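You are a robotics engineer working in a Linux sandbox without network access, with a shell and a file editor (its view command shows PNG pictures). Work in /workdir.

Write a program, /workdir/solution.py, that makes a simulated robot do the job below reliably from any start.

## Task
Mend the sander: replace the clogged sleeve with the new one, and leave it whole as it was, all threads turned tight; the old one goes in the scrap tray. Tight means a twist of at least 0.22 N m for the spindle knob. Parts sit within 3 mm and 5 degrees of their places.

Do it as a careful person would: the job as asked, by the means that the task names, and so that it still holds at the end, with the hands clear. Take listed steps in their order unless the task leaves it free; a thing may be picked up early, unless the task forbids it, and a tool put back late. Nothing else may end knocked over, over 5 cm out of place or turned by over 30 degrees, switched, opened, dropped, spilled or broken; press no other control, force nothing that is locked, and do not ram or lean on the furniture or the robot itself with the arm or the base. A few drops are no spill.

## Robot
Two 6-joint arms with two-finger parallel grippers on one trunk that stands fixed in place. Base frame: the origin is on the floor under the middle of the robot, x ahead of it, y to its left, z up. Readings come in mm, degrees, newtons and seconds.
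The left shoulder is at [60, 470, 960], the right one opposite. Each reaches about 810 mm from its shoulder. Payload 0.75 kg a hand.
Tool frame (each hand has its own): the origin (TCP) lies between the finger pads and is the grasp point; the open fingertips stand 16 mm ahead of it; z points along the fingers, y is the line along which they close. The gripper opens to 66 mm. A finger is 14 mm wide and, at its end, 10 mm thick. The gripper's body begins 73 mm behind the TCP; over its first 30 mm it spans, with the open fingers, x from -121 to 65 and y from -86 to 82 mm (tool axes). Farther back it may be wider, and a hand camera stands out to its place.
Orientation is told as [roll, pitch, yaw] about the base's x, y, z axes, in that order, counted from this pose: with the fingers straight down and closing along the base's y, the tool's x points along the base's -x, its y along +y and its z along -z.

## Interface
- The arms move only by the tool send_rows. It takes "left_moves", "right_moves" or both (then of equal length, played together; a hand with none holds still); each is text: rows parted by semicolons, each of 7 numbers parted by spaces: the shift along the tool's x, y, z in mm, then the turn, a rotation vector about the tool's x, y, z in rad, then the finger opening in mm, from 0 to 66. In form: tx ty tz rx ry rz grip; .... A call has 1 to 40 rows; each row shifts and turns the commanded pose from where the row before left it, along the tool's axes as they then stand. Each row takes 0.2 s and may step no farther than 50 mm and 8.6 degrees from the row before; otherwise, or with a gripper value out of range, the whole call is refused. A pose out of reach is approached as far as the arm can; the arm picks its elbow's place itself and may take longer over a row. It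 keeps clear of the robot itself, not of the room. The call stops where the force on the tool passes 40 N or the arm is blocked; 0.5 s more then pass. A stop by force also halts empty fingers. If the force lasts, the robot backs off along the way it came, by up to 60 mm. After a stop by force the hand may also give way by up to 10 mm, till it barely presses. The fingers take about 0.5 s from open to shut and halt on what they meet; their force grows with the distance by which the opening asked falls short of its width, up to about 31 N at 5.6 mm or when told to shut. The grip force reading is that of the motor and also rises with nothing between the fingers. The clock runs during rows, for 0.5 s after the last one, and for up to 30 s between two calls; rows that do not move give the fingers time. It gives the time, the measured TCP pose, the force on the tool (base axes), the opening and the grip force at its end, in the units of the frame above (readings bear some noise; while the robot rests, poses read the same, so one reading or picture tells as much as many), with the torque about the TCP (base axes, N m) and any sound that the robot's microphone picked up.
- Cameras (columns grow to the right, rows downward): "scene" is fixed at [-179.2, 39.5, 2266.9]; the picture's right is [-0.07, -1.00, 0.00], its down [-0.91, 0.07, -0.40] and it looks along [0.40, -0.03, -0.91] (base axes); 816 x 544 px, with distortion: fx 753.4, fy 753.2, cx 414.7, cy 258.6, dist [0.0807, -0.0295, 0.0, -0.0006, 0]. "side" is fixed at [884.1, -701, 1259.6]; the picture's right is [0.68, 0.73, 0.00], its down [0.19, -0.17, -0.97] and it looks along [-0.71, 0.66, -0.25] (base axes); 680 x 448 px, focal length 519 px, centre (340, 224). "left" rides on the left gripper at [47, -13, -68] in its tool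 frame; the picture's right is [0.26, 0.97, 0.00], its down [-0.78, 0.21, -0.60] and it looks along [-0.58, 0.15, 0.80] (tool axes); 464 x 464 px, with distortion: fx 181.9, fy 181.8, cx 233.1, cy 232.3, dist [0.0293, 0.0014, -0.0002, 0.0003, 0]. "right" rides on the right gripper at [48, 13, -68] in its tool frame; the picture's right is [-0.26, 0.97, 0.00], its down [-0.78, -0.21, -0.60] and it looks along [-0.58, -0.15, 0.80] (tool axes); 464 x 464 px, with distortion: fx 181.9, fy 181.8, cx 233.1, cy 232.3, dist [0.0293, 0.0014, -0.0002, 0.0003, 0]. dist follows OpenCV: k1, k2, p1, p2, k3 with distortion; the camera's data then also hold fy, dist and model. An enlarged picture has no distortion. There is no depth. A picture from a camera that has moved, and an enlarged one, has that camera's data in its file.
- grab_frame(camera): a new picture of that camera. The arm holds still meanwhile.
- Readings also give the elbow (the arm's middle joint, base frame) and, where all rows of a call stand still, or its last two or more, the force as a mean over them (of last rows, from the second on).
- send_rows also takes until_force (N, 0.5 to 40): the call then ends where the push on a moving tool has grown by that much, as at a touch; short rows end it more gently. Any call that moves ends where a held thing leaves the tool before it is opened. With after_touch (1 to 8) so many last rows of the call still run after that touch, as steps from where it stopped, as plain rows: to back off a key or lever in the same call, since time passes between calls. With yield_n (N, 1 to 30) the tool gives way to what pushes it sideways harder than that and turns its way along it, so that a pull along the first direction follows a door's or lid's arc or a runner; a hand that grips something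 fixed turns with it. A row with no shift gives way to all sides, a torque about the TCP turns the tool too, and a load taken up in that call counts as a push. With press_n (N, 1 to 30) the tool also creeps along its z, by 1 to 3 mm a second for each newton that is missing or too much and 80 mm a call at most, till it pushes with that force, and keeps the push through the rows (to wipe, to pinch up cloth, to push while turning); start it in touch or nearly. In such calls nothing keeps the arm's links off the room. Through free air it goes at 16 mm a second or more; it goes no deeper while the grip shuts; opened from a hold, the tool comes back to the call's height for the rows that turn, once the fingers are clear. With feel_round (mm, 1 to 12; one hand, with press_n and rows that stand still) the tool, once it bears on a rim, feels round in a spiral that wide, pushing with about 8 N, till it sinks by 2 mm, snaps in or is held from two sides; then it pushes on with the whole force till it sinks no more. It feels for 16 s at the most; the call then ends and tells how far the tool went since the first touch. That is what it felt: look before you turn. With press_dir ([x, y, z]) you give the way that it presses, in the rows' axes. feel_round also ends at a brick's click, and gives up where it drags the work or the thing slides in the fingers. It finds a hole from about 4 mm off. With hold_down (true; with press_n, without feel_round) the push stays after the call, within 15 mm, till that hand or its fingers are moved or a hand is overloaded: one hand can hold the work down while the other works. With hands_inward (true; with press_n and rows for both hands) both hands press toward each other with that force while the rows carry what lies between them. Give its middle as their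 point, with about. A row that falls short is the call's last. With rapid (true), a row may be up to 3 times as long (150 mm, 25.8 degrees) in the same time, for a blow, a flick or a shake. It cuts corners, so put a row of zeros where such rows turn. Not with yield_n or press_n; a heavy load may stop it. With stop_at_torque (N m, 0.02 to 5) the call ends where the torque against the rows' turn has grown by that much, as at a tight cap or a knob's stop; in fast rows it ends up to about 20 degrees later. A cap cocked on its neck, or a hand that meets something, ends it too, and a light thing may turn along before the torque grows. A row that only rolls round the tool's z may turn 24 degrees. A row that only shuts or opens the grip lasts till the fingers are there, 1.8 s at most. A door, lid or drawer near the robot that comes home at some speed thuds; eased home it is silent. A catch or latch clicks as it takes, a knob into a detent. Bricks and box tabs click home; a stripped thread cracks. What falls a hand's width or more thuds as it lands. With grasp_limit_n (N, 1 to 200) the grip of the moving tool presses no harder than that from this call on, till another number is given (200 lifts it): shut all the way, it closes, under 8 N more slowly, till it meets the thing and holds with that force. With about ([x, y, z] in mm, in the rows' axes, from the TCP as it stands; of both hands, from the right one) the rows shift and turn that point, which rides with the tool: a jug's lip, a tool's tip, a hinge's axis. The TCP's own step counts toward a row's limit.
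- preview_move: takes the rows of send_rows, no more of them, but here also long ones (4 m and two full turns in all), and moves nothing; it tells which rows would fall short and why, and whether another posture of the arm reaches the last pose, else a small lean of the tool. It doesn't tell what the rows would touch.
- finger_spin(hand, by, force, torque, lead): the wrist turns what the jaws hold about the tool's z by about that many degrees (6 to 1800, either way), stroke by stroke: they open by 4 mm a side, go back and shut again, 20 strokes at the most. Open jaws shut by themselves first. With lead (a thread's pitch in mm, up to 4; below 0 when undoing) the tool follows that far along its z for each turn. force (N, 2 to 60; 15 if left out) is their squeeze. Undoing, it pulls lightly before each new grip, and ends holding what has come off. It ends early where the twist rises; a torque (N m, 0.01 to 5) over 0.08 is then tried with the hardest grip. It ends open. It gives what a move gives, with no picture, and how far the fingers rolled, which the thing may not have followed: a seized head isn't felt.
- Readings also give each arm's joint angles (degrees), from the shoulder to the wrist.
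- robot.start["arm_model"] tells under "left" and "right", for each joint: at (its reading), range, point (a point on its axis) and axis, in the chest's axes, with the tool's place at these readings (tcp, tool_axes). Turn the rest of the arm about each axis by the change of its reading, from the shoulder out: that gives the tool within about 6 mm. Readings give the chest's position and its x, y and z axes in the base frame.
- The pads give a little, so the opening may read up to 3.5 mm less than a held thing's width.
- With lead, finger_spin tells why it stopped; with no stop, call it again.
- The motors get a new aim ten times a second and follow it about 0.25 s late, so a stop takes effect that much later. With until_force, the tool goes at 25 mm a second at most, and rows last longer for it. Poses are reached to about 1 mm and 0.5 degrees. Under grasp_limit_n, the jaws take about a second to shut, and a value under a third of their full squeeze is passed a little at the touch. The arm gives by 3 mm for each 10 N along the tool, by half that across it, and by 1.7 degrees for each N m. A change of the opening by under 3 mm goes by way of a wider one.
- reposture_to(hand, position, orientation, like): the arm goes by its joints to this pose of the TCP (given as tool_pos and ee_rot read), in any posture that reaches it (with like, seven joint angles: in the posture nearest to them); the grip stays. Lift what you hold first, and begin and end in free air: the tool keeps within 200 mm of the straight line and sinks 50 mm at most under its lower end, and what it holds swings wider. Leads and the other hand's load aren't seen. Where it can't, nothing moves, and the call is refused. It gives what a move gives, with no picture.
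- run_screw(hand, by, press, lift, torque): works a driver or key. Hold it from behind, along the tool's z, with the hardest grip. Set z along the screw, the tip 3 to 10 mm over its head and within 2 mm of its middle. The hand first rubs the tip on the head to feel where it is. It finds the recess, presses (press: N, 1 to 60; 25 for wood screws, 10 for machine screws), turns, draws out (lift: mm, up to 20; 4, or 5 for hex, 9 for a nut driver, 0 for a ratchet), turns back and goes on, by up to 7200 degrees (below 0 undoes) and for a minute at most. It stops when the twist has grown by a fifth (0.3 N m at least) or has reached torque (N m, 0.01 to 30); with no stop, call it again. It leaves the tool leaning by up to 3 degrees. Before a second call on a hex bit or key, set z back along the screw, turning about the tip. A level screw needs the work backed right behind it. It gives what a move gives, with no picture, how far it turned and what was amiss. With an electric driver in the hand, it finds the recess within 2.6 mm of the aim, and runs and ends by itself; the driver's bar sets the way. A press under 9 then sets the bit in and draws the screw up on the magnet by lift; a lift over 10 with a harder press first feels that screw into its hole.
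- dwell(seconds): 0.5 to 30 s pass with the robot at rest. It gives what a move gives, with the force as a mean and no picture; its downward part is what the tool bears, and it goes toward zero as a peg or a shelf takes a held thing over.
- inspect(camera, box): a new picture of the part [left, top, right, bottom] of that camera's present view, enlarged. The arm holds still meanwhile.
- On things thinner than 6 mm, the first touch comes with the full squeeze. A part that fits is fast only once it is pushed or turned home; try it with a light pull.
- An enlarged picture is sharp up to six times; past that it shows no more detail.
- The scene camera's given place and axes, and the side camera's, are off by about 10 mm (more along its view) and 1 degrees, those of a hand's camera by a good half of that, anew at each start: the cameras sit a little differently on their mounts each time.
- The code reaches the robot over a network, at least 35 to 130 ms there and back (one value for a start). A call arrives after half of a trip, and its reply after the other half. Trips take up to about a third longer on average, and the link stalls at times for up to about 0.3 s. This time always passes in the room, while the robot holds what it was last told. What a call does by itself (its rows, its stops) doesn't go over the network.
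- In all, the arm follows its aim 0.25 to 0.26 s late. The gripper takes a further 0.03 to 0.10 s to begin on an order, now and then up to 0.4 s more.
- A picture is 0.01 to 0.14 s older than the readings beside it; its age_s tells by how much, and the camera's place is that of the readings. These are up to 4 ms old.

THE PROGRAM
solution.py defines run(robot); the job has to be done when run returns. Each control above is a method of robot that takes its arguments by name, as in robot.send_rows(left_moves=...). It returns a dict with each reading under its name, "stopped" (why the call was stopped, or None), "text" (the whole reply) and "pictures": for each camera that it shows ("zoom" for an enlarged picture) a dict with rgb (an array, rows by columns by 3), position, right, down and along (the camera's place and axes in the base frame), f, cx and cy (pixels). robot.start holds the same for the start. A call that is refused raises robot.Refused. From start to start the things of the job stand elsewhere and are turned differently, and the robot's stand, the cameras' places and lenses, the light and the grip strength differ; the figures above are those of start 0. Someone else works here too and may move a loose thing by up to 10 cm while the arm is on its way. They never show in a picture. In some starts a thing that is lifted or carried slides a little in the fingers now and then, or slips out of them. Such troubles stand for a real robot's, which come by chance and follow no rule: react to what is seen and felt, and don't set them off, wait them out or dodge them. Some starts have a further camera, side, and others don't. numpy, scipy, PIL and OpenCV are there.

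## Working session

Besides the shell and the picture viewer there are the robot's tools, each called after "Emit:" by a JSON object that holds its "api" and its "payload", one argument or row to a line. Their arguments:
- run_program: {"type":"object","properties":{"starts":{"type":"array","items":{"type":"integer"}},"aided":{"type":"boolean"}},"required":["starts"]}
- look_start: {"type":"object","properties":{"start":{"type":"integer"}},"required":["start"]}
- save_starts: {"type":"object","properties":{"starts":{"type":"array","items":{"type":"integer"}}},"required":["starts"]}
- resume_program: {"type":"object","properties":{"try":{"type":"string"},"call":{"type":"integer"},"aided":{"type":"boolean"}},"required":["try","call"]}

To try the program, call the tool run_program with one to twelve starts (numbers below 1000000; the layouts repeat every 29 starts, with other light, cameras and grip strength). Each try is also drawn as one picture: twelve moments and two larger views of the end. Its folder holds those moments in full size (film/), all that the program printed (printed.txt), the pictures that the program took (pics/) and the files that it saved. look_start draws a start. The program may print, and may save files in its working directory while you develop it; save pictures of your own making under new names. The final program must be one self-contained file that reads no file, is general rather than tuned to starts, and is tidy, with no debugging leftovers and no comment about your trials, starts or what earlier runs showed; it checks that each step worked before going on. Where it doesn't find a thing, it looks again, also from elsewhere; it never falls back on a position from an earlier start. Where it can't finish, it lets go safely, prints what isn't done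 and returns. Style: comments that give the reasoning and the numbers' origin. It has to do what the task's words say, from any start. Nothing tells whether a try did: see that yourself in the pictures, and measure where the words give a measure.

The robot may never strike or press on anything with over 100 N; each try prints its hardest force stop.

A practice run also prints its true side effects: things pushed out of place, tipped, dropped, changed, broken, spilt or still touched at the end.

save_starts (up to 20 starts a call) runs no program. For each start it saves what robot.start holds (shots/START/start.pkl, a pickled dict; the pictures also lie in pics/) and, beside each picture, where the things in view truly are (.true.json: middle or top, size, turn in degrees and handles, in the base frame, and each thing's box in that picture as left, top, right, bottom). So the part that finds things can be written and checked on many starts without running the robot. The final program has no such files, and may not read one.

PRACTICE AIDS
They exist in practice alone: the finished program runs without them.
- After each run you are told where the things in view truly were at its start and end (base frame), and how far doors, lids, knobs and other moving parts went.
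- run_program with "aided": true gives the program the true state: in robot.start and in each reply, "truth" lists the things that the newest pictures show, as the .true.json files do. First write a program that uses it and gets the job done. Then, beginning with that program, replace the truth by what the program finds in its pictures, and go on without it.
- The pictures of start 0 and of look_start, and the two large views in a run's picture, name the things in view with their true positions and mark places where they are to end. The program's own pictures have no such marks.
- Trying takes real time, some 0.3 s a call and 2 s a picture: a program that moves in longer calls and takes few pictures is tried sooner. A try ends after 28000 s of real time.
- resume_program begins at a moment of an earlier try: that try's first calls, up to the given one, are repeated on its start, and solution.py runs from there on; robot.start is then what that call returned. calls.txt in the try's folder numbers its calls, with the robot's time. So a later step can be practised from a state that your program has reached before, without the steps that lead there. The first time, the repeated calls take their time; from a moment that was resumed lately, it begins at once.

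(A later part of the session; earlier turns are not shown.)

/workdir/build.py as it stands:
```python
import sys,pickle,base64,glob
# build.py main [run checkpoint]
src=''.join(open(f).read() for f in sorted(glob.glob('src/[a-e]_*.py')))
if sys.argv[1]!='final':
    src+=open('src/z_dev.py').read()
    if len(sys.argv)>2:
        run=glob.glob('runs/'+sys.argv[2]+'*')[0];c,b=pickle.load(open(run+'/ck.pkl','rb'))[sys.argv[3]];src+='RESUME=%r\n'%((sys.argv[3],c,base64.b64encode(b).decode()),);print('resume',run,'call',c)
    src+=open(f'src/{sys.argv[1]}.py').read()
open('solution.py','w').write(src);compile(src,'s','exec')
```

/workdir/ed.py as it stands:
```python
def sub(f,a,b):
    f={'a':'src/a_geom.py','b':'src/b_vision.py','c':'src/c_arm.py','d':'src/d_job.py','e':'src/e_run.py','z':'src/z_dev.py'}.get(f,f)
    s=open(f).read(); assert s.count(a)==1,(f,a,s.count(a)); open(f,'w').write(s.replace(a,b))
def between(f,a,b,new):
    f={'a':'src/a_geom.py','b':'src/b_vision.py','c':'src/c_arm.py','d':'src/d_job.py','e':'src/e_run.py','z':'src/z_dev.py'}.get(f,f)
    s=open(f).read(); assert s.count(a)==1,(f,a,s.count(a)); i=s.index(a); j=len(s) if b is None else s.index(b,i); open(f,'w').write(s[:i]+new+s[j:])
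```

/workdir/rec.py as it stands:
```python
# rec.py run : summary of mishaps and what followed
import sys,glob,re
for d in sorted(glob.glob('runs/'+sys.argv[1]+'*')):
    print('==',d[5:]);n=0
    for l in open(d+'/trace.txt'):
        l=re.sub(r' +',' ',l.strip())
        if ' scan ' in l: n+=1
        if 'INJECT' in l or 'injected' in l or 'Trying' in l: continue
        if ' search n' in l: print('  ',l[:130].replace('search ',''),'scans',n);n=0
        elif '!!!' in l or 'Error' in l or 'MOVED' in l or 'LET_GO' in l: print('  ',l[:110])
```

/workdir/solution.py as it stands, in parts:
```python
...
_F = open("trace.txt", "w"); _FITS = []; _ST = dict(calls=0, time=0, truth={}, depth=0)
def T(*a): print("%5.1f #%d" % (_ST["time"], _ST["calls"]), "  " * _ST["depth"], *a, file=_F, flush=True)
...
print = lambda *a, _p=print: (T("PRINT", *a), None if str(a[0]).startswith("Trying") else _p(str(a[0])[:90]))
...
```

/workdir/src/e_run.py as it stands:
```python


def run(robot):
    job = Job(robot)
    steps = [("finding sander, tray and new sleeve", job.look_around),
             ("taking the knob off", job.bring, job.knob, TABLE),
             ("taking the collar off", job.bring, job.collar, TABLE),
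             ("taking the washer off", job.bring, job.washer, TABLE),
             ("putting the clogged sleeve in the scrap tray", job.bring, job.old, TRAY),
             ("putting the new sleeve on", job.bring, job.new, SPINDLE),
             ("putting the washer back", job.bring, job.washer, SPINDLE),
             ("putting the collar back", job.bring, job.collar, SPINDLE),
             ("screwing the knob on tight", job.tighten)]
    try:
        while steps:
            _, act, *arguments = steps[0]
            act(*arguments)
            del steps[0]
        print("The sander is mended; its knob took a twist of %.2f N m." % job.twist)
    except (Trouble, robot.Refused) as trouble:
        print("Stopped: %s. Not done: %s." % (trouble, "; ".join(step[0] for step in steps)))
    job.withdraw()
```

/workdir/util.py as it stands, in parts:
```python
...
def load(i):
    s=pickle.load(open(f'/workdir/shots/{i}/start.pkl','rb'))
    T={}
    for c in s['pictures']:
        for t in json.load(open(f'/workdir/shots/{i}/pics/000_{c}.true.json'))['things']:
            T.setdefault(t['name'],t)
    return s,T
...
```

Emit:
{"api": "run_program", "payload": {
  "starts": [11,20,23,24,25,26,27,28],
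  "aided": true
}}

```text
start 11: the program crashed; ended at 6 s after 2 calls; force stops 0; side effects: none; picture: runs/026_start11/film.png
truly, at the start (base frame, mm): spindle sander middle [406.0, 157.0, 984.0], turned -104.0 degrees; new sleeve middle [454.0, -47.0, 926.0], turned 59.0 degrees; drum washer middle [406.0, 157.0, 1047.0], turned -104.0 degrees; spacer collar middle [406.0, 157.0, 1059.0], turned -104.0 degrees; spindle knob middle [406.0, 157.0, 1076.0], turned -104.0 degrees; clogged sleeve middle [406.0, 157.0, 1004.0], turned -104.0 degrees; tray top [465.0, -218.0, 892.0], turned -89.0 degrees; scrap tray middle [465.0, -218.0, 903.0], turned -89.0 degrees; hand brush middle [590.0, -650.0, 939.0], turned -85.0 degrees
truly, at the end (base frame, mm): spindle sander middle [406.0, 157.0, 984.0], turned -104.0 degrees; new sleeve middle [454.0, -47.0, 926.0], turned 59.0 degrees; drum washer middle [406.0, 157.0, 1047.0], turned -104.0 degrees; spacer collar middle [406.0, 157.0, 1059.0], turned -104.0 degrees; spindle knob middle [406.0, 157.0, 1076.0], turned -104.0 degrees; clogged sleeve middle [406.0, 157.0, 1004.0], turned -104.0 degrees; tray top [465.0, -218.0, 892.0], turned -89.0 degrees; scrap tray middle [465.0, -218.0, 903.0], turned -89.0 degrees; hand brush middle [590.0, -650.0, 939.0], turned -85.0 degrees
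   ~~~~~^^^^^^^^^^^^^^^^^^^^^^^^^^^^^^^^^^^^^^^^^^^^^^^^^^^^^^^^^^^^^^^^^^^^^^^^^^^^^^^^^^^^^^^^^
TypeError: <lambda>() got an unexpected keyword argument 'file'

During handling of the above exception, another exception occurred:

Traceback (most recent call last):
  File "solution.py", line 1751, in run
    try: _run(Spy(robot))
         ~~~~^^^^^^^^^^^^
  File "solution.py", line 1607, in run
    act(*arguments)
    ~~~^^^^^^^^^^^^
  File "solution.py", line 1036, in look_around
    self.find_tray()
    ~~~~~~~~~~~~~~^^
  File "solution.py", line 1671, in g
    try: out = f(s, *a, **k)
               ~^^^^^^^^^^^^
  File "solution.py", line 1135, in find_tray
    for eye, camera in self.viewpoints(self.right, self.right.shoulder / 2):
                       ~~~~~~~~~~~~~~~^^^^^^^^^^^^^^^^^^^^^^^^^^^^^^^^^^^^^
  File "solution.py", line 1060, in viewpoints
    self.rest(self.at_work)
    ~~~~~~~~~^^^^^^^^^^^^^^
  File "solution.py", line 1235, in rest
    self.travel(arm, arm.tool_at(REST), (20, 20, 10))
    ~~~~~~~~~~~^^^^^^^^^^^^^^^^^^^^^^^^^^^^^^^^^^^^^^
  File "solution.py", line 1229, in travel
    arm.settle(last, (6, 6, 4))
    ~~~~~~~~~~^^^^^^^^^^^^^^^^^
  File "solution.py", line 1703, in _s2
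    if not ok and "tries" not in k and len(a) < 4: [T("   move", x) for x in _RING]
                                                    ~^^^^^^^^^^^^^^
  File "solution.py", line 1619, in T
    def T(*a): print("%5.1f #%d" % (_ST["time"], _ST["calls"]), "  " * _ST["depth"], *a, file=_F, flush=True)
               ~~~~~^^^^^^^^^^^^^^^^^^^^^^^^^^^^^^^^^^^^^^^^^^^^^^^^^^^^^^^^^^^^^^^^^^^^^^^^^^^^^^^^^^^^^^^^^
TypeError: <lambda>() got an unexpected keyword argument 'file'

During handling of the above exception, another exception occurred:

Traceback (most recent call last):
  File "solution.py", line 1752, in run
    except Exception as e: T(_tb.format_exc()); print("CRASH", repr(e))
                           ~^^^^^^^^^^^^^^^^^^
  File "solution.py", line 1619, in T
    def T(*a): print("%5.1f #%d" % (_ST["time"], _ST["calls"]), "  " * _ST["depth"], *a, file=_F, flush=True)
               ~~~~~^^^^^^^^^^^^^^^^^^^^^^^^^^^^^^^^^^^^^^^^^^^^^^^^^^^^^^^^^^^^^^^^^^^^^^^^^^^^^^^^^^^^^^^^^
TypeError: <lambda>() got an unexpected keyword argument 'file'

start 20: the program crashed; ended at 3 s after 2 calls; force stops 0; side effects: none; picture: runs/026_start20/film.png
truly, at the start (base frame, mm): spindle sander middle [364.0, 81.0, 984.0], turned -76.0 degrees; new sleeve middle [472.0, -130.0, 926.0], turned 38.0 degrees; drum washer middle [364.0, 81.0, 1047.0], turned -76.0 degrees; spacer collar middle [364.0, 81.0, 1059.0], turned -76.0 degrees; spindle knob middle [364.0, 81.0, 1076.0], turned -76.0 degrees; clogged sleeve middle [364.0, 81.0, 1004.0], turned -76.0 degrees; tray top [449.0, -270.0, 892.0], turned -83.0 degrees; scrap tray middle [449.0, -270.0, 903.0], turned -83.0 degrees; hand brush middle [540.0, -700.0, 939.0], turned -85.0 degrees
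truly, at the end (base frame, mm): spindle sander middle [364.0, 81.0, 984.0], turned -76.0 degrees; new sleeve middle [472.0, -130.0, 926.0], turned 38.0 degrees; drum washer middle [364.0, 81.0, 1047.0], turned -76.0 degrees; spacer collar middle [364.0, 81.0, 1059.0], turned -76.0 degrees; spindle knob middle [364.0, 81.0, 1076.0], turned -76.0 degrees; clogged sleeve middle [364.0, 81.0, 1004.0], turned -76.0 degrees; tray top [449.0, -270.0, 892.0], turned -83.0 degrees; scrap tray middle [449.0, -270.0, 903.0], turned -83.0 degrees; hand brush middle [540.0, -700.0, 939.0], turned -85.0 degrees
Traceback (most recent call last):
  File "solution.py", line 1751, in run
    try: _run(Spy(robot))
         ~~~~^^^^^^^^^^^^
  File "solution.py", line 1607, in run
    act(*arguments)
    ~~~^^^^^^^^^^^^
  File "solution.py", line 1036, in look_around
    self.find_tray()
    ~~~~~~~~~~~~~~^^
  File "solution.py", line 1673, in g
    if after: T(name, after(s, out, _ST["calls"] - c0, *a))
              ~^^^^^^^^^^^^^^^^^^^^^^^^^^^^^^^^^^^^^^^^^^^^
  File "solution.py", line 1619, in T
    def T(*a): print("%5.1f #%d" % (_ST["time"], _ST["calls"]), "  " * _ST["depth"], *a, file=_F, flush=True)
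               ~~~~~^^^^^^^^^^^^^^^^^^^^^^^^^^^^^^^^^^^^^^^^^^^^^^^^^^^^^^^^^^^^^^^^^^^^^^^^^^^^^^^^^^^^^^^^^
TypeError: <lambda>() got an unexpected keyword argument 'file'

During handling of the above exception, another exception occurred:

Traceback (most recent call last):
  File "solution.py", line 1752, in run
    except Exception as e: T(_tb.format_exc()); print("CRASH", repr(e))
                           ~^^^^^^^^^^^^^^^^^^
  File "solution.py", line 1619, in T
    def T(*a): print("%5.1f #%d" % (_ST["time"], _ST["calls"]), "  " * _ST["depth"], *a, file=_F, flush=True)
               ~~~~~^^^^^^^^^^^^^^^^^^^^^^^^^^^^^^^^^^^^^^^^^^^^^^^^^^^^^^^^^^^^^^^^^^^^^^^^^^^^^^^^^^^^^^^^^
TypeError: <lambda>() got an unexpected keyword argument 'file'

start 23: the program crashed; ended at 4 s after 2 calls; force stops 0; side effects: none; picture: runs/026_start23/film.png
truly, at the start (base frame, mm): spindle sander middle [398.0, 134.0, 984.0], turned -75.0 degrees; new sleeve middle [302.0, -51.0, 926.0], turned 64.0 degrees; drum washer middle [398.0, 134.0, 1047.0], turned -75.0 degrees; spacer collar middle [398.0, 134.0, 1059.0], turned -75.0 degrees; spindle knob middle [398.0, 134.0, 1076.0], turned -75.0 degrees; clogged sleeve middle [398.0, 134.0, 1004.0], turned -75.0 degrees; tray top [400.0, -215.0, 892.0], turned -69.0 degrees; scrap tray middle [400.0, -215.0, 903.0], turned -69.0 degrees; hand brush middle [590.0, -650.0, 939.0], turned -85.0 degrees
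truly, at the end (base frame, mm): spindle sander middle [398.0, 134.0, 984.0], turned -75.0 degrees; new sleeve middle [302.0, -51.0, 926.0], turned 64.0 degrees; drum washer middle [398.0, 134.0, 1047.0], turned -75.0 degrees; spacer collar middle [398.0, 134.0, 1059.0], turned -75.0 degrees; spindle knob middle [398.0, 134.0, 1076.0], turned -75.0 degrees; clogged sleeve middle [398.0, 134.0, 1004.0], turned -75.0 degrees; tray top [400.0, -215.0, 892.0], turned -69.0 degrees; scrap tray middle [400.0, -215.0, 903.0], turned -69.0 degrees; hand brush middle [590.0, -650.0, 939.0], turned -85.0 degrees
Traceback (most recent call last):
  File "solution.py", line 1751, in run
    try: _run(Spy(robot))
         ~~~~^^^^^^^^^^^^
  File "solution.py", line 1607, in run
    act(*arguments)
    ~~~^^^^^^^^^^^^
  File "solution.py", line 1036, in look_around
    self.find_tray()
    ~~~~~~~~~~~~~~^^
  File "solution.py", line 1673, in g
    if after: T(name, after(s, out, _ST["calls"] - c0, *a))
              ~^^^^^^^^^^^^^^^^^^^^^^^^^^^^^^^^^^^^^^^^^^^^
  File "solution.py", line 1619, in T
    def T(*a): print("%5.1f #%d" % (_ST["time"], _ST["calls"]), "  " * _ST["depth"], *a, file=_F, flush=True)
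               ~~~~~^^^^^^^^^^^^^^^^^^^^^^^^^^^^^^^^^^^^^^^^^^^^^^^^^^^^^^^^^^^^^^^^^^^^^^^^^^^^^^^^^^^^^^^^^
TypeError: <lambda>() got an unexpected keyword argument 'file'

During handling of the above exception, another exception occurred:

Traceback (most recent call last):
  File "solution.py", line 1752, in run
    except Exception as e: T(_tb.format_exc()); print("CRASH", repr(e))
                           ~^^^^^^^^^^^^^^^^^^
  File "solution.py", line 1619, in T
    def T(*a): print("%5.1f #%d" % (_ST["time"], _ST["calls"]), "  " * _ST["depth"], *a, file=_F, flush=True)
               ~~~~~^^^^^^^^^^^^^^^^^^^^^^^^^^^^^^^^^^^^^^^^^^^^^^^^^^^^^^^^^^^^^^^^^^^^^^^^^^^^^^^^^^^^^^^^^
TypeError: <lambda>() got an unexpected keyword argument 'file'

start 24: the program crashed; ended at 3 s after 2 calls; force stops 0; side effects: none; picture: runs/026_start24/film.png
truly, at the start (base frame, mm): spindle sander middle [358.0, 86.0, 984.0], turned -76.0 degrees; new sleeve middle [330.0, -123.0, 926.0], turned -70.0 degrees; drum washer middle [358.0, 86.0, 1047.0], turned -76.0 degrees; spacer collar middle [358.0, 86.0, 1059.0], turned -76.0 degrees; spindle knob middle [358.0, 86.0, 1076.0], turned -76.0 degrees; clogged sleeve middle [358.0, 86.0, 1004.0], turned -76.0 degrees; tray top [321.0, -265.0, 892.0], turned -102.0 degrees; scrap tray middle [321.0, -265.0, 903.0], turned -102.0 degrees; hand brush middle [540.0, -700.0, 939.0], turned -85.0 degrees
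truly, at the end (base frame, mm): spindle sander middle [358.0, 86.0, 984.0], turned -76.0 degrees; new sleeve middle [330.0, -123.0, 926.0], turned -70.0 degrees; drum washer middle [358.0, 86.0, 1047.0], turned -76.0 degrees; spacer collar middle [358.0, 86.0, 1059.0], turned -76.0 degrees; spindle knob middle [358.0, 86.0, 1076.0], turned -76.0 degrees; clogged sleeve middle [358.0, 86.0, 1004.0], turned -76.0 degrees; tray top [321.0, -265.0, 892.0], turned -102.0 degrees; scrap tray middle [321.0, -265.0, 903.0], turned -102.0 degrees; hand brush middle [540.0, -700.0, 939.0], turned -85.0 degrees
Traceback (most recent call last):
  File "solution.py", line 1751, in run
    try: _run(Spy(robot))
         ~~~~^^^^^^^^^^^^
  File "solution.py", line 1607, in run
    act(*arguments)
    ~~~^^^^^^^^^^^^
  File "solution.py", line 1036, in look_around
    self.find_tray()
    ~~~~~~~~~~~~~~^^
  File "solution.py", line 1673, in g
    if after: T(name, after(s, out, _ST["calls"] - c0, *a))
              ~^^^^^^^^^^^^^^^^^^^^^^^^^^^^^^^^^^^^^^^^^^^^
  File "solution.py", line 1619, in T
    def T(*a): print("%5.1f #%d" % (_ST["time"], _ST["calls"]), "  " * _ST["depth"], *a, file=_F, flush=True)
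               ~~~~~^^^^^^^^^^^^^^^^^^^^^^^^^^^^^^^^^^^^^^^^^^^^^^^^^^^^^^^^^^^^^^^^^^^^^^^^^^^^^^^^^^^^^^^^^
TypeError: <lambda>() got an unexpected keyword argument 'file'

During handling of the above exception, another exception occurred:

Traceback (most recent call last):
  File "solution.py", line 1752, in run
    except Exception as e: T(_tb.format_exc()); print("CRASH", repr(e))
                           ~^^^^^^^^^^^^^^^^^^
  File "solution.py", line 1619, in T
    def T(*a): print("%5.1f #%d" % (_ST["time"], _ST["calls"]), "  " * _ST["depth"], *a, file=_F, flush=True)
               ~~~~~^^^^^^^^^^^^^^^^^^^^^^^^^^^^^^^^^^^^^^^^^^^^^^^^^^^^^^^^^^^^^^^^^^^^^^^^^^^^^^^^^^^^^^^^^
TypeError: <lambda>() got an unexpected keyword argument 'file'

start 25: the program crashed; ended at 5 s after 2 calls; force stops 0; side effects: none; picture: runs/026_start25/film.png
truly, at the start (base frame, mm): spindle sander middle [408.0, 155.0, 984.0], turned -91.0 degrees; new sleeve middle [483.0, -21.0, 926.0], turned 54.0 degrees; drum washer middle [408.0, 155.0, 1047.0], turned -91.0 degrees; spacer collar middle [408.0, 155.0, 1059.0], turned -91.0 degrees; spindle knob middle [408.0, 155.0, 1076.0], turned -91.0 degrees; clogged sleeve middle [408.0, 155.0, 1004.0], turned -91.0 degrees; tray top [344.0, -176.0, 892.0], turned -86.0 degrees; scrap tray middle [344.0, -176.0, 903.0], turned -86.0 degrees; hand brush middle [590.0, -650.0, 939.0], turned -85.0 degrees
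truly, at the end (base frame, mm): spindle sander middle [408.0, 155.0, 984.0], turned -91.0 degrees; new sleeve middle [483.0, -21.0, 926.0], turned 54.0 degrees; drum washer middle [408.0, 155.0, 1047.0], turned -91.0 degrees; spacer collar middle [408.0, 155.0, 1059.0], turned -91.0 degrees; spindle knob middle [408.0, 155.0, 1076.0], turned -91.0 degrees; clogged sleeve middle [408.0, 155.0, 1004.0], turned -91.0 degrees; tray top [344.0, -176.0, 892.0], turned -86.0 degrees; scrap tray middle [344.0, -176.0, 903.0], turned -86.0 degrees; hand brush middle [590.0, -650.0, 939.0], turned -85.0 degrees
   ~~~~~^^^^^^^^^^^^^^^^^^^^^^^^^^^^^^^^^^^^^^^^^^^^^^^^^^^^^^^^^^^^^^^^^^^^^^^^^^^^^^^^^^^^^^^^^
TypeError: <lambda>() got an unexpected keyword argument 'file'

During handling of the above exception, another exception occurred:

Traceback (most recent call last):
  File "solution.py", line 1751, in run
    try: _run(Spy(robot))
         ~~~~^^^^^^^^^^^^
  File "solution.py", line 1607, in run
    act(*arguments)
    ~~~^^^^^^^^^^^^
  File "solution.py", line 1036, in look_around
    self.find_tray()
    ~~~~~~~~~~~~~~^^
  File "solution.py", line 1671, in g
    try: out = f(s, *a, **k)
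               ~^^^^^^^^^^^^
  File "solution.py", line 1135, in find_tray
    for eye, camera in self.viewpoints(self.right, self.right.shoulder / 2):
                       ~~~~~~~~~~~~~~~^^^^^^^^^^^^^^^^^^^^^^^^^^^^^^^^^^^^^
  File "solution.py", line 1060, in viewpoints
    self.rest(self.at_work)
    ~~~~~~~~~^^^^^^^^^^^^^^
  File "solution.py", line 1235, in rest
    self.travel(arm, arm.tool_at(REST), (20, 20, 10))
    ~~~~~~~~~~~^^^^^^^^^^^^^^^^^^^^^^^^^^^^^^^^^^^^^^
  File "solution.py", line 1229, in travel
    arm.settle(last, (6, 6, 4))
    ~~~~~~~~~~^^^^^^^^^^^^^^^^^
  File "solution.py", line 1703, in _s2
    if not ok and "tries" not in k and len(a) < 4: [T("   move", x) for x in _RING]
                                                    ~^^^^^^^^^^^^^^
  File "solution.py", line 1619, in T
    def T(*a): print("%5.1f #%d" % (_ST["time"], _ST["calls"]), "  " * _ST["depth"], *a, file=_F, flush=True)
               ~~~~~^^^^^^^^^^^^^^^^^^^^^^^^^^^^^^^^^^^^^^^^^^^^^^^^^^^^^^^^^^^^^^^^^^^^^^^^^^^^^^^^^^^^^^^^^
TypeError: <lambda>() got an unexpected keyword argument 'file'

During handling of the above exception, another exception occurred:

Traceback (most recent call last):
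  File "solution.py", line 1752, in run
    except Exception as e: T(_tb.format_exc()); print("CRASH", repr(e))
                           ~^^^^^^^^^^^^^^^^^^
  File "solution.py", line 1619, in T
    def T(*a): print("%5.1f #%d" % (_ST["time"], _ST["calls"]), "  " * _ST["depth"], *a, file=_F, flush=True)
               ~~~~~^^^^^^^^^^^^^^^^^^^^^^^^^^^^^^^^^^^^^^^^^^^^^^^^^^^^^^^^^^^^^^^^^^^^^^^^^^^^^^^^^^^^^^^^^
TypeError: <lambda>() got an unexpected keyword argument 'file'

start 26: the program crashed; ended at 3 s after 2 calls; force stops 0; side effects: none; picture: runs/026_start26/film.png
truly, at the start (base frame, mm): spindle sander middle [371.0, 112.0, 984.0], turned -72.0 degrees; new sleeve middle [307.0, -115.0, 926.0], turned 77.0 degrees; drum washer middle [371.0, 112.0, 1047.0], turned -72.0 degrees; spacer collar middle [371.0, 112.0, 1059.0], turned -72.0 degrees; spindle knob middle [371.0, 112.0, 1076.0], turned -72.0 degrees; clogged sleeve middle [371.0, 112.0, 1004.0], turned -72.0 degrees; tray top [362.0, -252.0, 892.0], turned -77.0 degrees; scrap tray middle [362.0, -252.0, 903.0], turned -77.0 degrees; hand brush middle [540.0, -700.0, 939.0], turned -85.0 degrees
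truly, at the end (base frame, mm): spindle sander middle [371.0, 112.0, 984.0], turned -72.0 degrees; new sleeve middle [307.0, -115.0, 926.0], turned 77.0 degrees; drum washer middle [371.0, 112.0, 1047.0], turned -72.0 degrees; spacer collar middle [371.0, 112.0, 1059.0], turned -72.0 degrees; spindle knob middle [371.0, 112.0, 1076.0], turned -72.0 degrees; clogged sleeve middle [371.0, 112.0, 1004.0], turned -72.0 degrees; tray top [362.0, -252.0, 892.0], turned -77.0 degrees; scrap tray middle [362.0, -252.0, 903.0], turned -77.0 degrees; hand brush middle [540.0, -700.0, 939.0], turned -85.0 degrees
Traceback (most recent call last):
  File "solution.py", line 1751, in run
    try: _run(Spy(robot))
         ~~~~^^^^^^^^^^^^
  File "solution.py", line 1607, in run
    act(*arguments)
    ~~~^^^^^^^^^^^^
  File "solution.py", line 1036, in look_around
    self.find_tray()
    ~~~~~~~~~~~~~~^^
  File "solution.py", line 1673, in g
    if after: T(name, after(s, out, _ST["calls"] - c0, *a))
              ~^^^^^^^^^^^^^^^^^^^^^^^^^^^^^^^^^^^^^^^^^^^^
  File "solution.py", line 1619, in T
    def T(*a): print("%5.1f #%d" % (_ST["time"], _ST["calls"]), "  " * _ST["depth"], *a, file=_F, flush=True)
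               ~~~~~^^^^^^^^^^^^^^^^^^^^^^^^^^^^^^^^^^^^^^^^^^^^^^^^^^^^^^^^^^^^^^^^^^^^^^^^^^^^^^^^^^^^^^^^^
TypeError: <lambda>() got an unexpected keyword argument 'file'

During handling of the above exception, another exception occurred:

Traceback (most recent call last):
  File "solution.py", line 1752, in run
    except Exception as e: T(_tb.format_exc()); print("CRASH", repr(e))
                           ~^^^^^^^^^^^^^^^^^^
  File "solution.py", line 1619, in T
    def T(*a): print("%5.1f #%d" % (_ST["time"], _ST["calls"]), "  " * _ST["depth"], *a, file=_F, flush=True)
               ~~~~~^^^^^^^^^^^^^^^^^^^^^^^^^^^^^^^^^^^^^^^^^^^^^^^^^^^^^^^^^^^^^^^^^^^^^^^^^^^^^^^^^^^^^^^^^
TypeError: <lambda>() got an unexpected keyword argument 'file'

start 27: the program crashed; ended at 5 s after 2 calls; force stops 0; side effects: none; picture: runs/026_start27/film.png
truly, at the start (base frame, mm): spindle sander middle [405.0, 165.0, 984.0], turned -102.0 degrees; new sleeve middle [385.0, -19.0, 926.0], turned -14.0 degrees; drum washer middle [405.0, 165.0, 1047.0], turned -102.0 degrees; spacer collar middle [405.0, 165.0, 1059.0], turned -102.0 degrees; spindle knob middle [405.0, 165.0, 1076.0], turned -102.0 degrees; clogged sleeve middle [405.0, 165.0, 1004.0], turned -102.0 degrees; tray top [498.0, -183.0, 892.0], turned -103.0 degrees; hand brush middle [590.0, -650.0, 939.0], turned -85.0 degrees; scrap tray middle [498.0, -183.0, 903.0], turned -103.0 degrees
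truly, at the end (base frame, mm): spindle sander middle [405.0, 165.0, 984.0], turned -102.0 degrees; new sleeve middle [385.0, -19.0, 926.0], turned -14.0 degrees; drum washer middle [405.0, 165.0, 1047.0], turned -102.0 degrees; spacer collar middle [405.0, 165.0, 1059.0], turned -102.0 degrees; spindle knob middle [405.0, 165.0, 1076.0], turned -102.0 degrees; clogged sleeve middle [405.0, 165.0, 1004.0], turned -102.0 degrees; tray top [498.0, -183.0, 892.0], turned -103.0 degrees; hand brush middle [590.0, -650.0, 939.0], turned -85.0 degrees; scrap tray middle [498.0, -183.0, 903.0], turned -103.0 degrees
   ~~~~~^^^^^^^^^^^^^^^^^^^^^^^^^^^^^^^^^^^^^^^^^^^^^^^^^^^^^^^^^^^^^^^^^^^^^^^^^^^^^^^^^^^^^^^^^
TypeError: <lambda>() got an unexpected keyword argument 'file'

During handling of the above exception, another exception occurred:

Traceback (most recent call last):
  File "solution.py", line 1751, in run
    try: _run(Spy(robot))
         ~~~~^^^^^^^^^^^^
  File "solution.py", line 1607, in run
    act(*arguments)
    ~~~^^^^^^^^^^^^
  File "solution.py", line 1036, in look_around
    self.find_tray()
    ~~~~~~~~~~~~~~^^
  File "solution.py", line 1671, in g
    try: out = f(s, *a, **k)
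               ~^^^^^^^^^^^^
  File "solution.py", line 1135, in find_tray
    for eye, camera in self.viewpoints(self.right, self.right.shoulder / 2):
                       ~~~~~~~~~~~~~~~^^^^^^^^^^^^^^^^^^^^^^^^^^^^^^^^^^^^^
  File "solution.py", line 1060, in viewpoints
    self.rest(self.at_work)
    ~~~~~~~~~^^^^^^^^^^^^^^
  File "solution.py", line 1235, in rest
    self.travel(arm, arm.tool_at(REST), (20, 20, 10))
    ~~~~~~~~~~~^^^^^^^^^^^^^^^^^^^^^^^^^^^^^^^^^^^^^^
  File "solution.py", line 1229, in travel
    arm.settle(last, (6, 6, 4))
    ~~~~~~~~~~^^^^^^^^^^^^^^^^^
  File "solution.py", line 1703, in _s2
    if not ok and "tries" not in k and len(a) < 4: [T("   move", x) for x in _RING]
                                                    ~^^^^^^^^^^^^^^
  File "solution.py", line 1619, in T
    def T(*a): print("%5.1f #%d" % (_ST["time"], _ST["calls"]), "  " * _ST["depth"], *a, file=_F, flush=True)
               ~~~~~^^^^^^^^^^^^^^^^^^^^^^^^^^^^^^^^^^^^^^^^^^^^^^^^^^^^^^^^^^^^^^^^^^^^^^^^^^^^^^^^^^^^^^^^^
TypeError: <lambda>() got an unexpected keyword argument 'file'

During handling of the above exception, another exception occurred:

Traceback (most recent call last):
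  File "solution.py", line 1752, in run
    except Exception as e: T(_tb.format_exc()); print("CRASH", repr(e))
                           ~^^^^^^^^^^^^^^^^^^
  File "solution.py", line 1619, in T
    def T(*a): print("%5.1f #%d" % (_ST["time"], _ST["calls"]), "  " * _ST["depth"], *a, file=_F, flush=True)
               ~~~~~^^^^^^^^^^^^^^^^^^^^^^^^^^^^^^^^^^^^^^^^^^^^^^^^^^^^^^^^^^^^^^^^^^^^^^^^^^^^^^^^^^^^^^^^^
TypeError: <lambda>() got an unexpected keyword argument 'file'

start 28: the program crashed; ended at 4 s after 2 calls; force stops 0; side effects: none; picture: runs/026_start28/film.png
truly, at the start (base frame, mm): spindle sander middle [377.0, 110.0, 984.0], turned -98.0 degrees; new sleeve middle [414.0, -64.0, 926.0], turned 151.0 degrees; drum washer middle [377.0, 110.0, 1047.0], turned -98.0 degrees; spacer collar middle [377.0, 110.0, 1059.0], turned -98.0 degrees; spindle knob middle [377.0, 110.0, 1076.0], turned -98.0 degrees; clogged sleeve middle [377.0, 110.0, 1004.0], turned -98.0 degrees; tray top [434.0, -268.0, 892.0], turned -82.0 degrees; scrap tray middle [434.0, -268.0, 903.0], turned -82.0 degrees; hand brush middle [590.0, -700.0, 939.0], turned -85.0 degrees
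truly, at the end (base frame, mm): spindle sander middle [377.0, 110.0, 984.0], turned -98.0 degrees; new sleeve middle [414.0, -64.0, 926.0], turned 151.0 degrees; drum washer middle [377.0, 110.0, 1047.0], turned -98.0 degrees; spacer collar middle [377.0, 110.0, 1059.0], turned -98.0 degrees; spindle knob middle [377.0, 110.0, 1076.0], turned -98.0 degrees; clogged sleeve middle [377.0, 110.0, 1004.0], turned -98.0 degrees; tray top [434.0, -268.0, 892.0], turned -82.0 degrees; scrap tray middle [434.0, -268.0, 903.0], turned -82.0 degrees; hand brush middle [590.0, -700.0, 939.0], turned -85.0 degrees
Traceback (most recent call last):
  File "solution.py", line 1751, in run
    try: _run(Spy(robot))
         ~~~~^^^^^^^^^^^^
  File "solution.py", line 1607, in run
    act(*arguments)
    ~~~^^^^^^^^^^^^
  File "solution.py", line 1036, in look_around
    self.find_tray()
    ~~~~~~~~~~~~~~^^
  File "solution.py", line 1673, in g
    if after: T(name, after(s, out, _ST["calls"] - c0, *a))
              ~^^^^^^^^^^^^^^^^^^^^^^^^^^^^^^^^^^^^^^^^^^^^
  File "solution.py", line 1619, in T
    def T(*a): print("%5.1f #%d" % (_ST["time"], _ST["calls"]), "  " * _ST["depth"], *a, file=_F, flush=True)
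               ~~~~~^^^^^^^^^^^^^^^^^^^^^^^^^^^^^^^^^^^^^^^^^^^^^^^^^^^^^^^^^^^^^^^^^^^^^^^^^^^^^^^^^^^^^^^^^
TypeError: <lambda>() got an unexpected keyword argument 'file'

During handling of the above exception, another exception occurred:

Traceback (most recent call last):
  File "solution.py", line 1752, in run
    except Exception as e: T(_tb.format_exc()); print("CRASH", repr(e))
                           ~^^^^^^^^^^^^^^^^^^
  File "solution.py", line 1619, in T
    def T(*a): print("%5.1f #%d" % (_ST["time"], _ST["calls"]), "  " * _ST["depth"], *a, file=_F, flush=True)
               ~~~~~^^^^^^^^^^^^^^^^^^^^^^^^^^^^^^^^^^^^^^^^^^^^^^^^^^^^^^^^^^^^^^^^^^^^^^^^^^^^^^^^^^^^^^^^^
TypeError: <lambda>() got an unexpected keyword argument 'file'
```

```bash
cd /workdir && python - <<'EOF'
from ed import *
sub('z','''def T(*a): print("%5.1f #%d" % (_ST["time"], _ST["calls"]), "  " * _ST["depth"], *a, file=_F, flush=True)''','''def T(*a): _F.write(" ".join(map(str, ("%5.1f #%d" % (_ST["time"], _ST["calls"]), "  " * _ST["depth"], *a))) + "\\n"); _F.flush()''')
open('smoke.py','w').write('''# runs solution.py against a stub that never moves
import pickle,runpy,os
s=pickle.load(open('/workdir/shots/0/start.pkl','rb'))
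class R:
    start=s
    class Refused(Exception): pass
    def grab_frame(self,camera): return dict(pictures={camera:dict(s['pictures'][camera])})
    def inspect(self,camera,box): return dict(pictures={'zoom':dict(s['pictures'][camera])})
    def send_rows(self,**k): return dict(s,stopped=None)
os.makedirs('/tmp/smoke',exist_ok=True);os.chdir('/tmp/smoke');runpy.run_path('/workdir/solution.py')['run'](R())
''')
EOF
python build.py x3 && python smoke.py 2>&1 | tail -5 | cut -c1-200
```

```text
Stopped: the right arm does not get where it is sent. Not done: finding sander, tray and n
```

Emit:
{"api": "run_program", "payload": {
  "starts": [11,20,23,24,25,26,27,28],
  "aided": true
}}

```text
start 11: the program ran to its end; ended at 764 s after 663 calls; force stops 0; side effects: none; picture: runs/027_start11/film.png
truly, at the start (base frame, mm): spindle sander middle [406.0, 157.0, 984.0], turned -104.0 degrees; new sleeve middle [454.0, -47.0, 926.0], turned 59.0 degrees; drum washer middle [406.0, 157.0, 1047.0], turned -104.0 degrees; spacer collar middle [406.0, 157.0, 1059.0], turned -104.0 degrees; spindle knob middle [406.0, 157.0, 1076.0], turned -104.0 degrees; clogged sleeve middle [406.0, 157.0, 1004.0], turned -104.0 degrees; tray top [465.0, -218.0, 892.0], turned -89.0 degrees; scrap tray middle [465.0, -218.0, 903.0], turned -89.0 degrees; hand brush middle [590.0, -650.0, 939.0], turned -85.0 degrees
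truly, at the end (base frame, mm): spindle sander middle [406.0, 157.0, 984.0], turned -105.0 degrees; new sleeve middle [406.0, 158.0, 1004.0], turned 71.0 degrees; drum washer middle [406.0, 158.0, 1047.0], turned -102.0 degrees; spacer collar middle [406.0, 157.0, 1059.0], turned -112.0 degrees; spindle knob middle [406.0, 157.0, 1076.0], turned 4.0 degrees; clogged sleeve middle [468.0, -218.0, 930.0], turned -131.0 degrees; tray top [465.0, -218.0, 892.0], turned -89.0 degrees; scrap tray middle [465.0, -218.0, 903.0], turned -89.0 degrees; hand brush middle [590.0, -650.0, 939.0], turned -85.0 degrees
The sander is mended; its knob took a twist of 0.43 N m.

start 20: the program ran to its end; ended at 751 s after 690 calls; force stops 0; side effects: none; picture: runs/027_start20/film.png
truly, at the start (base frame, mm): spindle sander middle [364.0, 81.0, 984.0], turned -76.0 degrees; new sleeve middle [472.0, -130.0, 926.0], turned 38.0 degrees; drum washer middle [364.0, 81.0, 1047.0], turned -76.0 degrees; spacer collar middle [364.0, 81.0, 1059.0], turned -76.0 degrees; spindle knob middle [364.0, 81.0, 1076.0], turned -76.0 degrees; clogged sleeve middle [364.0, 81.0, 1004.0], turned -76.0 degrees; tray top [449.0, -270.0, 892.0], turned -83.0 degrees; scrap tray middle [449.0, -270.0, 903.0], turned -83.0 degrees; hand brush middle [540.0, -700.0, 939.0], turned -85.0 degrees
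truly, at the end (base frame, mm): spindle sander middle [370.0, 92.0, 984.0], turned -70.0 degrees; new sleeve middle [370.0, 92.0, 1004.0], turned 77.0 degrees; drum washer middle [370.0, 92.0, 1047.0], turned -35.0 degrees; spacer collar middle [370.0, 92.0, 1059.0], turned -70.0 degrees; spindle knob middle [370.0, 92.0, 1076.0], turned 56.0 degrees; clogged sleeve middle [452.0, -270.0, 919.0], turned -75.0 degrees; tray top [449.0, -270.0, 892.0], turned -83.0 degrees; scrap tray middle [449.0, -270.0, 903.0], turned -83.0 degrees; hand brush middle [540.0, -700.0, 939.0], turned -85.0 degrees
The sander is mended; its knob took a twist of 0.45 N m.

start 23: the program ran to its end; ended at 860 s after 782 calls; force stops 1, the hardest at 43 N; side effects: ss collar on the floor; ss sander is still touched; picture: runs/027_start23/film.png
truly, at the start (base frame, mm): spindle sander middle [398.0, 134.0, 984.0], turned -75.0 degrees; new sleeve middle [302.0, -51.0, 926.0], turned 64.0 degrees; drum washer middle [398.0, 134.0, 1047.0], turned -75.0 degrees; spacer collar middle [398.0, 134.0, 1059.0], turned -75.0 degrees; spindle knob middle [398.0, 134.0, 1076.0], turned -75.0 degrees; clogged sleeve middle [398.0, 134.0, 1004.0], turned -75.0 degrees; tray top [400.0, -215.0, 892.0], turned -69.0 degrees; scrap tray middle [400.0, -215.0, 903.0], turned -69.0 degrees; hand brush middle [590.0, -650.0, 939.0], turned -85.0 degrees
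truly, at the end (base frame, mm): spindle sander middle [399.0, 136.0, 984.0], turned -72.0 degrees; new sleeve middle [399.0, 136.0, 1004.0], turned 32.0 degrees; drum washer middle [399.0, 136.0, 1048.0], turned -73.0 degrees; spacer collar middle [36.0, 242.0, 10.0], turned 105.0 degrees; spindle knob middle [384.0, 206.0, 976.0], turned 62.0 degrees; clogged sleeve middle [406.0, -214.0, 930.0], turned -69.0 degrees; tray top [400.0, -215.0, 892.0], turned -69.0 degrees; scrap tray middle [400.0, -215.0, 903.0], turned -69.0 degrees; hand brush middle [590.0, -650.0, 939.0], turned -85.0 degrees
Stopped: too many mishaps with the collar. Not done: putting the collar back; screwing the
While withdrawing:
While withdrawing:
While withdrawing:
Not done: taking the left hand clear

start 24: the program ran to its end; ended at 810 s after 728 calls; force stops 0; side effects: none; picture: runs/027_start24/film.png
truly, at the start (base frame, mm): spindle sander middle [358.0, 86.0, 984.0], turned -76.0 degrees; new sleeve middle [330.0, -123.0, 926.0], turned -70.0 degrees; drum washer middle [358.0, 86.0, 1047.0], turned -76.0 degrees; spacer collar middle [358.0, 86.0, 1059.0], turned -76.0 degrees; spindle knob middle [358.0, 86.0, 1076.0], turned -76.0 degrees; clogged sleeve middle [358.0, 86.0, 1004.0], turned -76.0 degrees; tray top [321.0, -265.0, 892.0], turned -102.0 degrees; scrap tray middle [321.0, -265.0, 903.0], turned -102.0 degrees; hand brush middle [540.0, -700.0, 939.0], turned -85.0 degrees
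truly, at the end (base frame, mm): spindle sander middle [356.0, 83.0, 984.0], turned -74.0 degrees; new sleeve middle [356.0, 83.0, 1004.0], turned -88.0 degrees; drum washer middle [356.0, 83.0, 1047.0], turned -121.0 degrees; spacer collar middle [356.0, 84.0, 1059.0], turned -76.0 degrees; spindle knob middle [356.0, 83.0, 1076.0], turned 17.0 degrees; clogged sleeve middle [321.0, -266.0, 930.0], turned -81.0 degrees; tray top [321.0, -265.0, 892.0], turned -102.0 degrees; scrap tray middle [321.0, -265.0, 903.0], turned -102.0 degrees; hand brush middle [540.0, -700.0, 939.0], turned -85.0 degrees
The sander is mended; its knob took a twist of 0.45 N m.

start 25: the program ran to its end; ended at 689 s after 675 calls; force stops 0; side effects: none; picture: runs/027_start25/film.png
truly, at the start (base frame, mm): spindle sander middle [408.0, 155.0, 984.0], turned -91.0 degrees; new sleeve middle [483.0, -21.0, 926.0], turned 54.0 degrees; drum washer middle [408.0, 155.0, 1047.0], turned -91.0 degrees; spacer collar middle [408.0, 155.0, 1059.0], turned -91.0 degrees; spindle knob middle [408.0, 155.0, 1076.0], turned -91.0 degrees; clogged sleeve middle [408.0, 155.0, 1004.0], turned -91.0 degrees; tray top [344.0, -176.0, 892.0], turned -86.0 degrees; scrap tray middle [344.0, -176.0, 903.0], turned -86.0 degrees; hand brush middle [590.0, -650.0, 939.0], turned -85.0 degrees
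truly, at the end (base frame, mm): spindle sander middle [408.0, 156.0, 984.0], turned -91.0 degrees; new sleeve middle [408.0, 156.0, 1004.0], turned 73.0 degrees; drum washer middle [407.0, 156.0, 1047.0], turned -91.0 degrees; spacer collar middle [407.0, 156.0, 1059.0], turned -110.0 degrees; spindle knob middle [408.0, 156.0, 1076.0], turned 39.0 degrees; clogged sleeve middle [345.0, -177.0, 930.0], turned -96.0 degrees; tray top [344.0, -176.0, 892.0], turned -86.0 degrees; scrap tray middle [344.0, -176.0, 903.0], turned -86.0 degrees; hand brush middle [590.0, -650.0, 939.0], turned -85.0 degrees
The sander is mended; its knob took a twist of 0.42 N m.

start 26: the program ran to its end; ended at 948 s after 801 calls; force stops 0; side effects: none; picture: runs/027_start26/film.png
truly, at the start (base frame, mm): spindle sander middle [371.0, 112.0, 984.0], turned -72.0 degrees; new sleeve middle [307.0, -115.0, 926.0], turned 77.0 degrees; drum washer middle [371.0, 112.0, 1047.0], turned -72.0 degrees; spacer collar middle [371.0, 112.0, 1059.0], turned -72.0 degrees; spindle knob middle [371.0, 112.0, 1076.0], turned -72.0 degrees; clogged sleeve middle [371.0, 112.0, 1004.0], turned -72.0 degrees; tray top [362.0, -252.0, 892.0], turned -77.0 degrees; scrap tray middle [362.0, -252.0, 903.0], turned -77.0 degrees; hand brush middle [540.0, -700.0, 939.0], turned -85.0 degrees
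truly, at the end (base frame, mm): spindle sander middle [370.0, 112.0, 984.0], turned -72.0 degrees; new sleeve middle [370.0, 112.0, 1004.0], turned 56.0 degrees; drum washer middle [370.0, 111.0, 1048.0], turned -67.0 degrees; spacer collar middle [233.0, -111.0, 895.0], turned 137.0 degrees; spindle knob middle [353.0, 183.0, 976.0], turned 53.0 degrees; clogged sleeve middle [367.0, -252.0, 930.0], turned -72.0 degrees; tray top [362.0, -251.0, 892.0], turned -77.0 degrees; scrap tray middle [362.0, -251.0, 903.0], turned -77.0 degrees; hand brush middle [540.0, -700.0, 939.0], turned -85.0 degrees
Stopped: too many mishaps with the collar. Not done: putting the collar back; screwing the

start 27: the program ran to its end; ended at 862 s after 781 calls; force stops 0; side effects: none; picture: runs/027_start27/film.png
truly, at the start (base frame, mm): spindle sander middle [405.0, 165.0, 984.0], turned -102.0 degrees; new sleeve middle [385.0, -19.0, 926.0], turned -14.0 degrees; drum washer middle [405.0, 165.0, 1047.0], turned -102.0 degrees; spacer collar middle [405.0, 165.0, 1059.0], turned -102.0 degrees; spindle knob middle [405.0, 165.0, 1076.0], turned -102.0 degrees; clogged sleeve middle [405.0, 165.0, 1004.0], turned -102.0 degrees; tray top [498.0, -183.0, 892.0], turned -103.0 degrees; hand brush middle [590.0, -650.0, 939.0], turned -85.0 degrees; scrap tray middle [498.0, -183.0, 903.0], turned -103.0 degrees
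truly, at the end (base frame, mm): spindle sander middle [404.0, 165.0, 984.0], turned -102.0 degrees; new sleeve middle [404.0, 165.0, 1004.0], turned -17.0 degrees; drum washer middle [404.0, 165.0, 1048.0], turned -120.0 degrees; spacer collar middle [470.0, 604.0, 747.0], turned 89.0 degrees; spindle knob middle [430.0, 234.0, 976.0], turned -1.0 degrees; clogged sleeve middle [493.0, -188.0, 930.0], turned -148.0 degrees; tray top [498.0, -183.0, 892.0], turned -103.0 degrees; scrap tray middle [498.0, -183.0, 903.0], turned -103.0 degrees; hand brush middle [590.0, -650.0, 939.0], turned -85.0 degrees
Stopped: too many mishaps with the collar. Not done: putting the collar back; screwing the
While withdrawing:
While withdrawing:
While withdrawing:
Not done: taking the left hand clear

start 28: the program ran to its end; ended at 428 s after 215 calls; force stops 0; side effects: none; picture: runs/027_start28/film.png
truly, at the start (base frame, mm): spindle sander middle [377.0, 110.0, 984.0], turned -98.0 degrees; new sleeve middle [414.0, -64.0, 926.0], turned 151.0 degrees; drum washer middle [377.0, 110.0, 1047.0], turned -98.0 degrees; spacer collar middle [377.0, 110.0, 1059.0], turned -98.0 degrees; spindle knob middle [377.0, 110.0, 1076.0], turned -98.0 degrees; clogged sleeve middle [377.0, 110.0, 1004.0], turned -98.0 degrees; tray top [434.0, -268.0, 892.0], turned -82.0 degrees; scrap tray middle [434.0, -268.0, 903.0], turned -82.0 degrees; hand brush middle [590.0, -700.0, 939.0], turned -85.0 degrees
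truly, at the end (base frame, mm): spindle sander middle [376.0, 110.0, 984.0], turned -99.0 degrees; new sleeve middle [414.0, -64.0, 926.0], turned 151.0 degrees; drum washer middle [376.0, 111.0, 1048.0], turned -99.0 degrees; spacer collar middle [376.0, 111.0, 1059.0], turned -98.0 degrees; spindle knob middle [824.0, 780.0, 761.0], turned -130.0 degrees; clogged sleeve middle [376.0, 111.0, 1004.0], turned -99.0 degrees; tray top [434.0, -268.0, 892.0], turned -82.0 degrees; scrap tray middle [434.0, -268.0, 903.0], turned -82.0 degrees; hand brush middle [590.0, -700.0, 939.0], turned -85.0 degrees
Stopped: the knob is nowhere to be seen. Not done: taking the knob off; taking the collar
```

```bash
cd /workdir; python rec.py 027 | cut -c1-125 | awk '{k=$0; sub(/^ *[0-9.]+ #[0-9]+ /,"",k); if(k!=p) print; p=k}' | head -120
```

```text
== 027_start11
   12.8 #11 n=8 new sleeve [95.1,-189.3,-77.6] y0 l0.1 TRUE[96,-186,-78] y1 t0 scans 3
   378.6 #322 n=13 clogged sleeve [149.2,-355.8,-73.8] y71 l5.6 TRUE[157,-346,-74] y28 t0 scans 9
== 027_start20
   9.2 #9 n=7 new sleeve [51.8,-230.3,-78.3] y0 l0.1 TRUE[54,-231,-78] y24 t0 scans 2
   181.5 #159 n=3 collar [-71.5,1.8,-0.2] y0 l0.6 TRUE[-72,1,0] y7 t0 scans 2
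   252.4 #231 n=6 clogged sleeve [-54.2,-61.4,26.1] y17 l90.8 TRUE[-77,-91,-11] y35 t90 scans 4
   351.2 #310 n=4 new sleeve [54.1,-236.2,-81.9] y0 l0.4 TRUE[55,-232,-78] y23 t0 scans 3
   403.0 #351 MOVED spindle sander [4,-18,12] 0.0
   404.9 #353 MOVED spindle sander [-5,18,-13] 0.0
   679.8 #641 MOVED spindle sander [2,5,0] 3.0
   692.2 #650 MOVED spindle sander [2,3,0] 1.0
== 027_start23
   0.0 #4 n=2 new sleeve [-138.8,-156.7,-76.6] y0 l0.4 TRUE[-141,-154,-78] y49 t0 scans 1
   49.6 #35 MOVED spindle sander [2,4,0] 3.0
   257.4 #226 n=2 clogged sleeve [0.2,-0.2,-1.8] y0 l0.6 TRUE[-0,0,0] y55 t0 scans 1
   407.6 #356 n=11 new sleeve [-139.3,-154.2,-76.4] y0 l0.4 TRUE[-150,-146,-78] y47 t0 scans 6
   495.8 #431 n=5 new sleeve [-64.6,-59.3,-1.3] y0 l0.5 TRUE[-64,-58,0] y54 t0 scans 3
   644.6 #591 !!! Mishap the left arm was stopped (stopped in row 2 (left hand): the held thing left the tool; th
   660.6 #608 n=13 collar [-63.1,1.4,11.6] y52 l89.8 TRUE[-69,-1,3] y29 t90 scans 9
   689.6 #624 !!! Mishap the left arm does not get where it is sent
   706.9 #639 !!! Mishap the left arm cannot lift
   764.2 #692 !!! Mishap the left arm was stopped (stopped in row 3 (left hand): the force on the tool passed its
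   782.6 #707 !!! Mishap the left arm cannot lift
   813.6 #737 !!! Trouble too many mishaps with the collar
   829.1 #752 !!! Mishap the left arm cannot lift
== 027_start24
   0.0 #4 n=2 new sleeve [-77.4,-197.6,-79.4] y71 l0.1 TRUE[-78,-196,-78] y60 t0 scans 1
   186.2 #156 n=3 collar [-71.8,-3.5,0.1] y71 l0.3 TRUE[-72,-4,0] y7 t0 scans 2
   378.7 #333 n=2 new sleeve [0.7,-0.8,63.8] y0 l6.3 TRUE[-2,4,64] y43 t7 scans 1
   408.3 #361 n=2 new sleeve [-1.0,0.1,67.3] y11 l10.1 TRUE[5,-5,68] y47 t11 scans 1
   513.6 #460 n=3 washer [-42.6,41.1,-0.1] y0 l1.2 TRUE[-42,40,0] y3 t0 scans 2
== 027_start25
   4.4 #5 n=2 new sleeve [78.3,-173.3,-84.1] y0 l1.8 TRUE[78,-175,-78] y55 t0 scans 1
   212.4 #193 n=3 washer [-62.0,61.6,0.3] y71 l0.8 TRUE[-62,61,0] y54 t0 scans 2
   482.0 #487 n=3 collar [-72.4,2.4,1.3] y71 l0.5 TRUE[-72,3,0] y56 t0 scans 2
== 027_start26
   0.0 #4 n=2 new sleeve [-127.6,-195.7,-88.0] y71 l1.6 TRUE[-131,-196,-78] y59 t0 scans 1
   172.0 #156 n=3 collar [-71.5,-1.8,0.3] y0 l0.8 TRUE[-70,-1,0] y6 t0 scans 2
   240.7 #229 n=5 clogged sleeve [-60.4,-64.0,-2.6] y71 l0.8 TRUE[-61,-63,0] y4 t0 scans 3
   496.4 #509 n=22 collar [-213.4,-19.9,-76.7] y17 l84.1 TRUE[-199,-170,-78] y47 t180 scans 19
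   523.6 #515 !!! Mishap the collar is not where it should be
   546.3 #545 n=23 collar [-213.2,-19.6,-78.3] y17 l84.1 TRUE[-199,-170,-78] y47 t180 scans 21
   572.6 #551 !!! Mishap the collar is not where it should be
   594.3 #581 n=23 collar [-213.2,-19.7,-78.2] y17 l84.1 TRUE[-199,-170,-78] y47 t180 scans 21
   618.9 #585 !!! Mishap the collar is not where it should be
   642.5 #616 n=23 collar [-213.1,-19.6,-78.5] y17 l84.1 TRUE[-199,-170,-78] y47 t180 scans 21
   667.0 #620 !!! Mishap the collar is not where it should be
   689.8 #651 n=23 collar [-213.2,-19.6,-78.3] y17 l84.1 TRUE[-199,-170,-78] y47 t180 scans 21
   719.9 #658 !!! Mishap the collar is not where it should be
   744.8 #685 n=20 collar [-154.3,160.6,-74.9] y9 l84.4 TRUE[-199,-170,-78] y47 t180 scans 18
   773.9 #692 !!! Mishap the collar is not where it should be
   794.4 #716 n=17 collar [-213.4,-19.9,-76.7] y17 l84.1 TRUE[-199,-170,-78] y47 t180 scans 15
   821.0 #720 !!! Mishap the collar is not where it should be
   845.1 #751 n=23 collar [-213.2,-19.7,-78.2] y17 l84.1 TRUE[-199,-170,-78] y47 t180 scans 21
   877.6 #758 !!! Mishap the collar is not where it should be
   903.8 #788 n=23 collar [-213.3,-19.7,-77.6] y17 l84.1 TRUE[-199,-170,-78] y47 t180 scans 21
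   932.9 #792 !!! Mishap the collar is not where it should be
   932.9 #792 !!! Trouble too many mishaps with the collar
== 027_start27
   4.8 #5 n=2 new sleeve [19.0,-185.6,-77.7] y0 l0.5 TRUE[19,-184,-78] y70 t0 scans 1
   214.7 #187 n=3 washer [-48.4,50.5,1.6] y0 l0.9 TRUE[-45,50,0] y50 t0 scans 2
   251.4 #218 n=3 washer [-62.9,60.9,-0.1] y0 l1.1 TRUE[-61,61,0] y36 t0 scans 2
   589.2 #585 n=31 collar [255.8,-81.4,-67.7] y2 l86.5 TRUE[-27,443,-226] y29 t0 scans 28
   630.7 #590 !!! Mishap the left arm was stopped (stopped in row 1 (left hand): the arm was blocked (forearm on 
   645.9 #622 n=24 collar [255.8,-81.4,-67.5] y2 l86.5 TRUE[-27,443,-226] y29 t0 scans 21
   687.9 #627 !!! Mishap the left arm was stopped (stopped in row 1 (left hand): the arm was blocked (forearm on 
   708.7 #648 n=13 collar [-34.3,-101.5,13.0] y53 l94.4 TRUE[-27,443,-226] y29 t0 scans 4
   744.7 #670 !!! Mishap the fingers did not close on the collar
   761.9 #685 !!! Mishap the left arm cannot lift
   820.0 #743 !!! Trouble too many mishaps with the collar
   832.9 #756 !!! Mishap the left arm cannot lift
== 027_start28
   0.0 #4 n=2 new sleeve [63.2,-167.9,-80.6] y71 l0.3 TRUE[61,-167,-78] y15 t0 scans 1
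   402.9 #210 !!! Trouble the knob is nowhere to be seen
```

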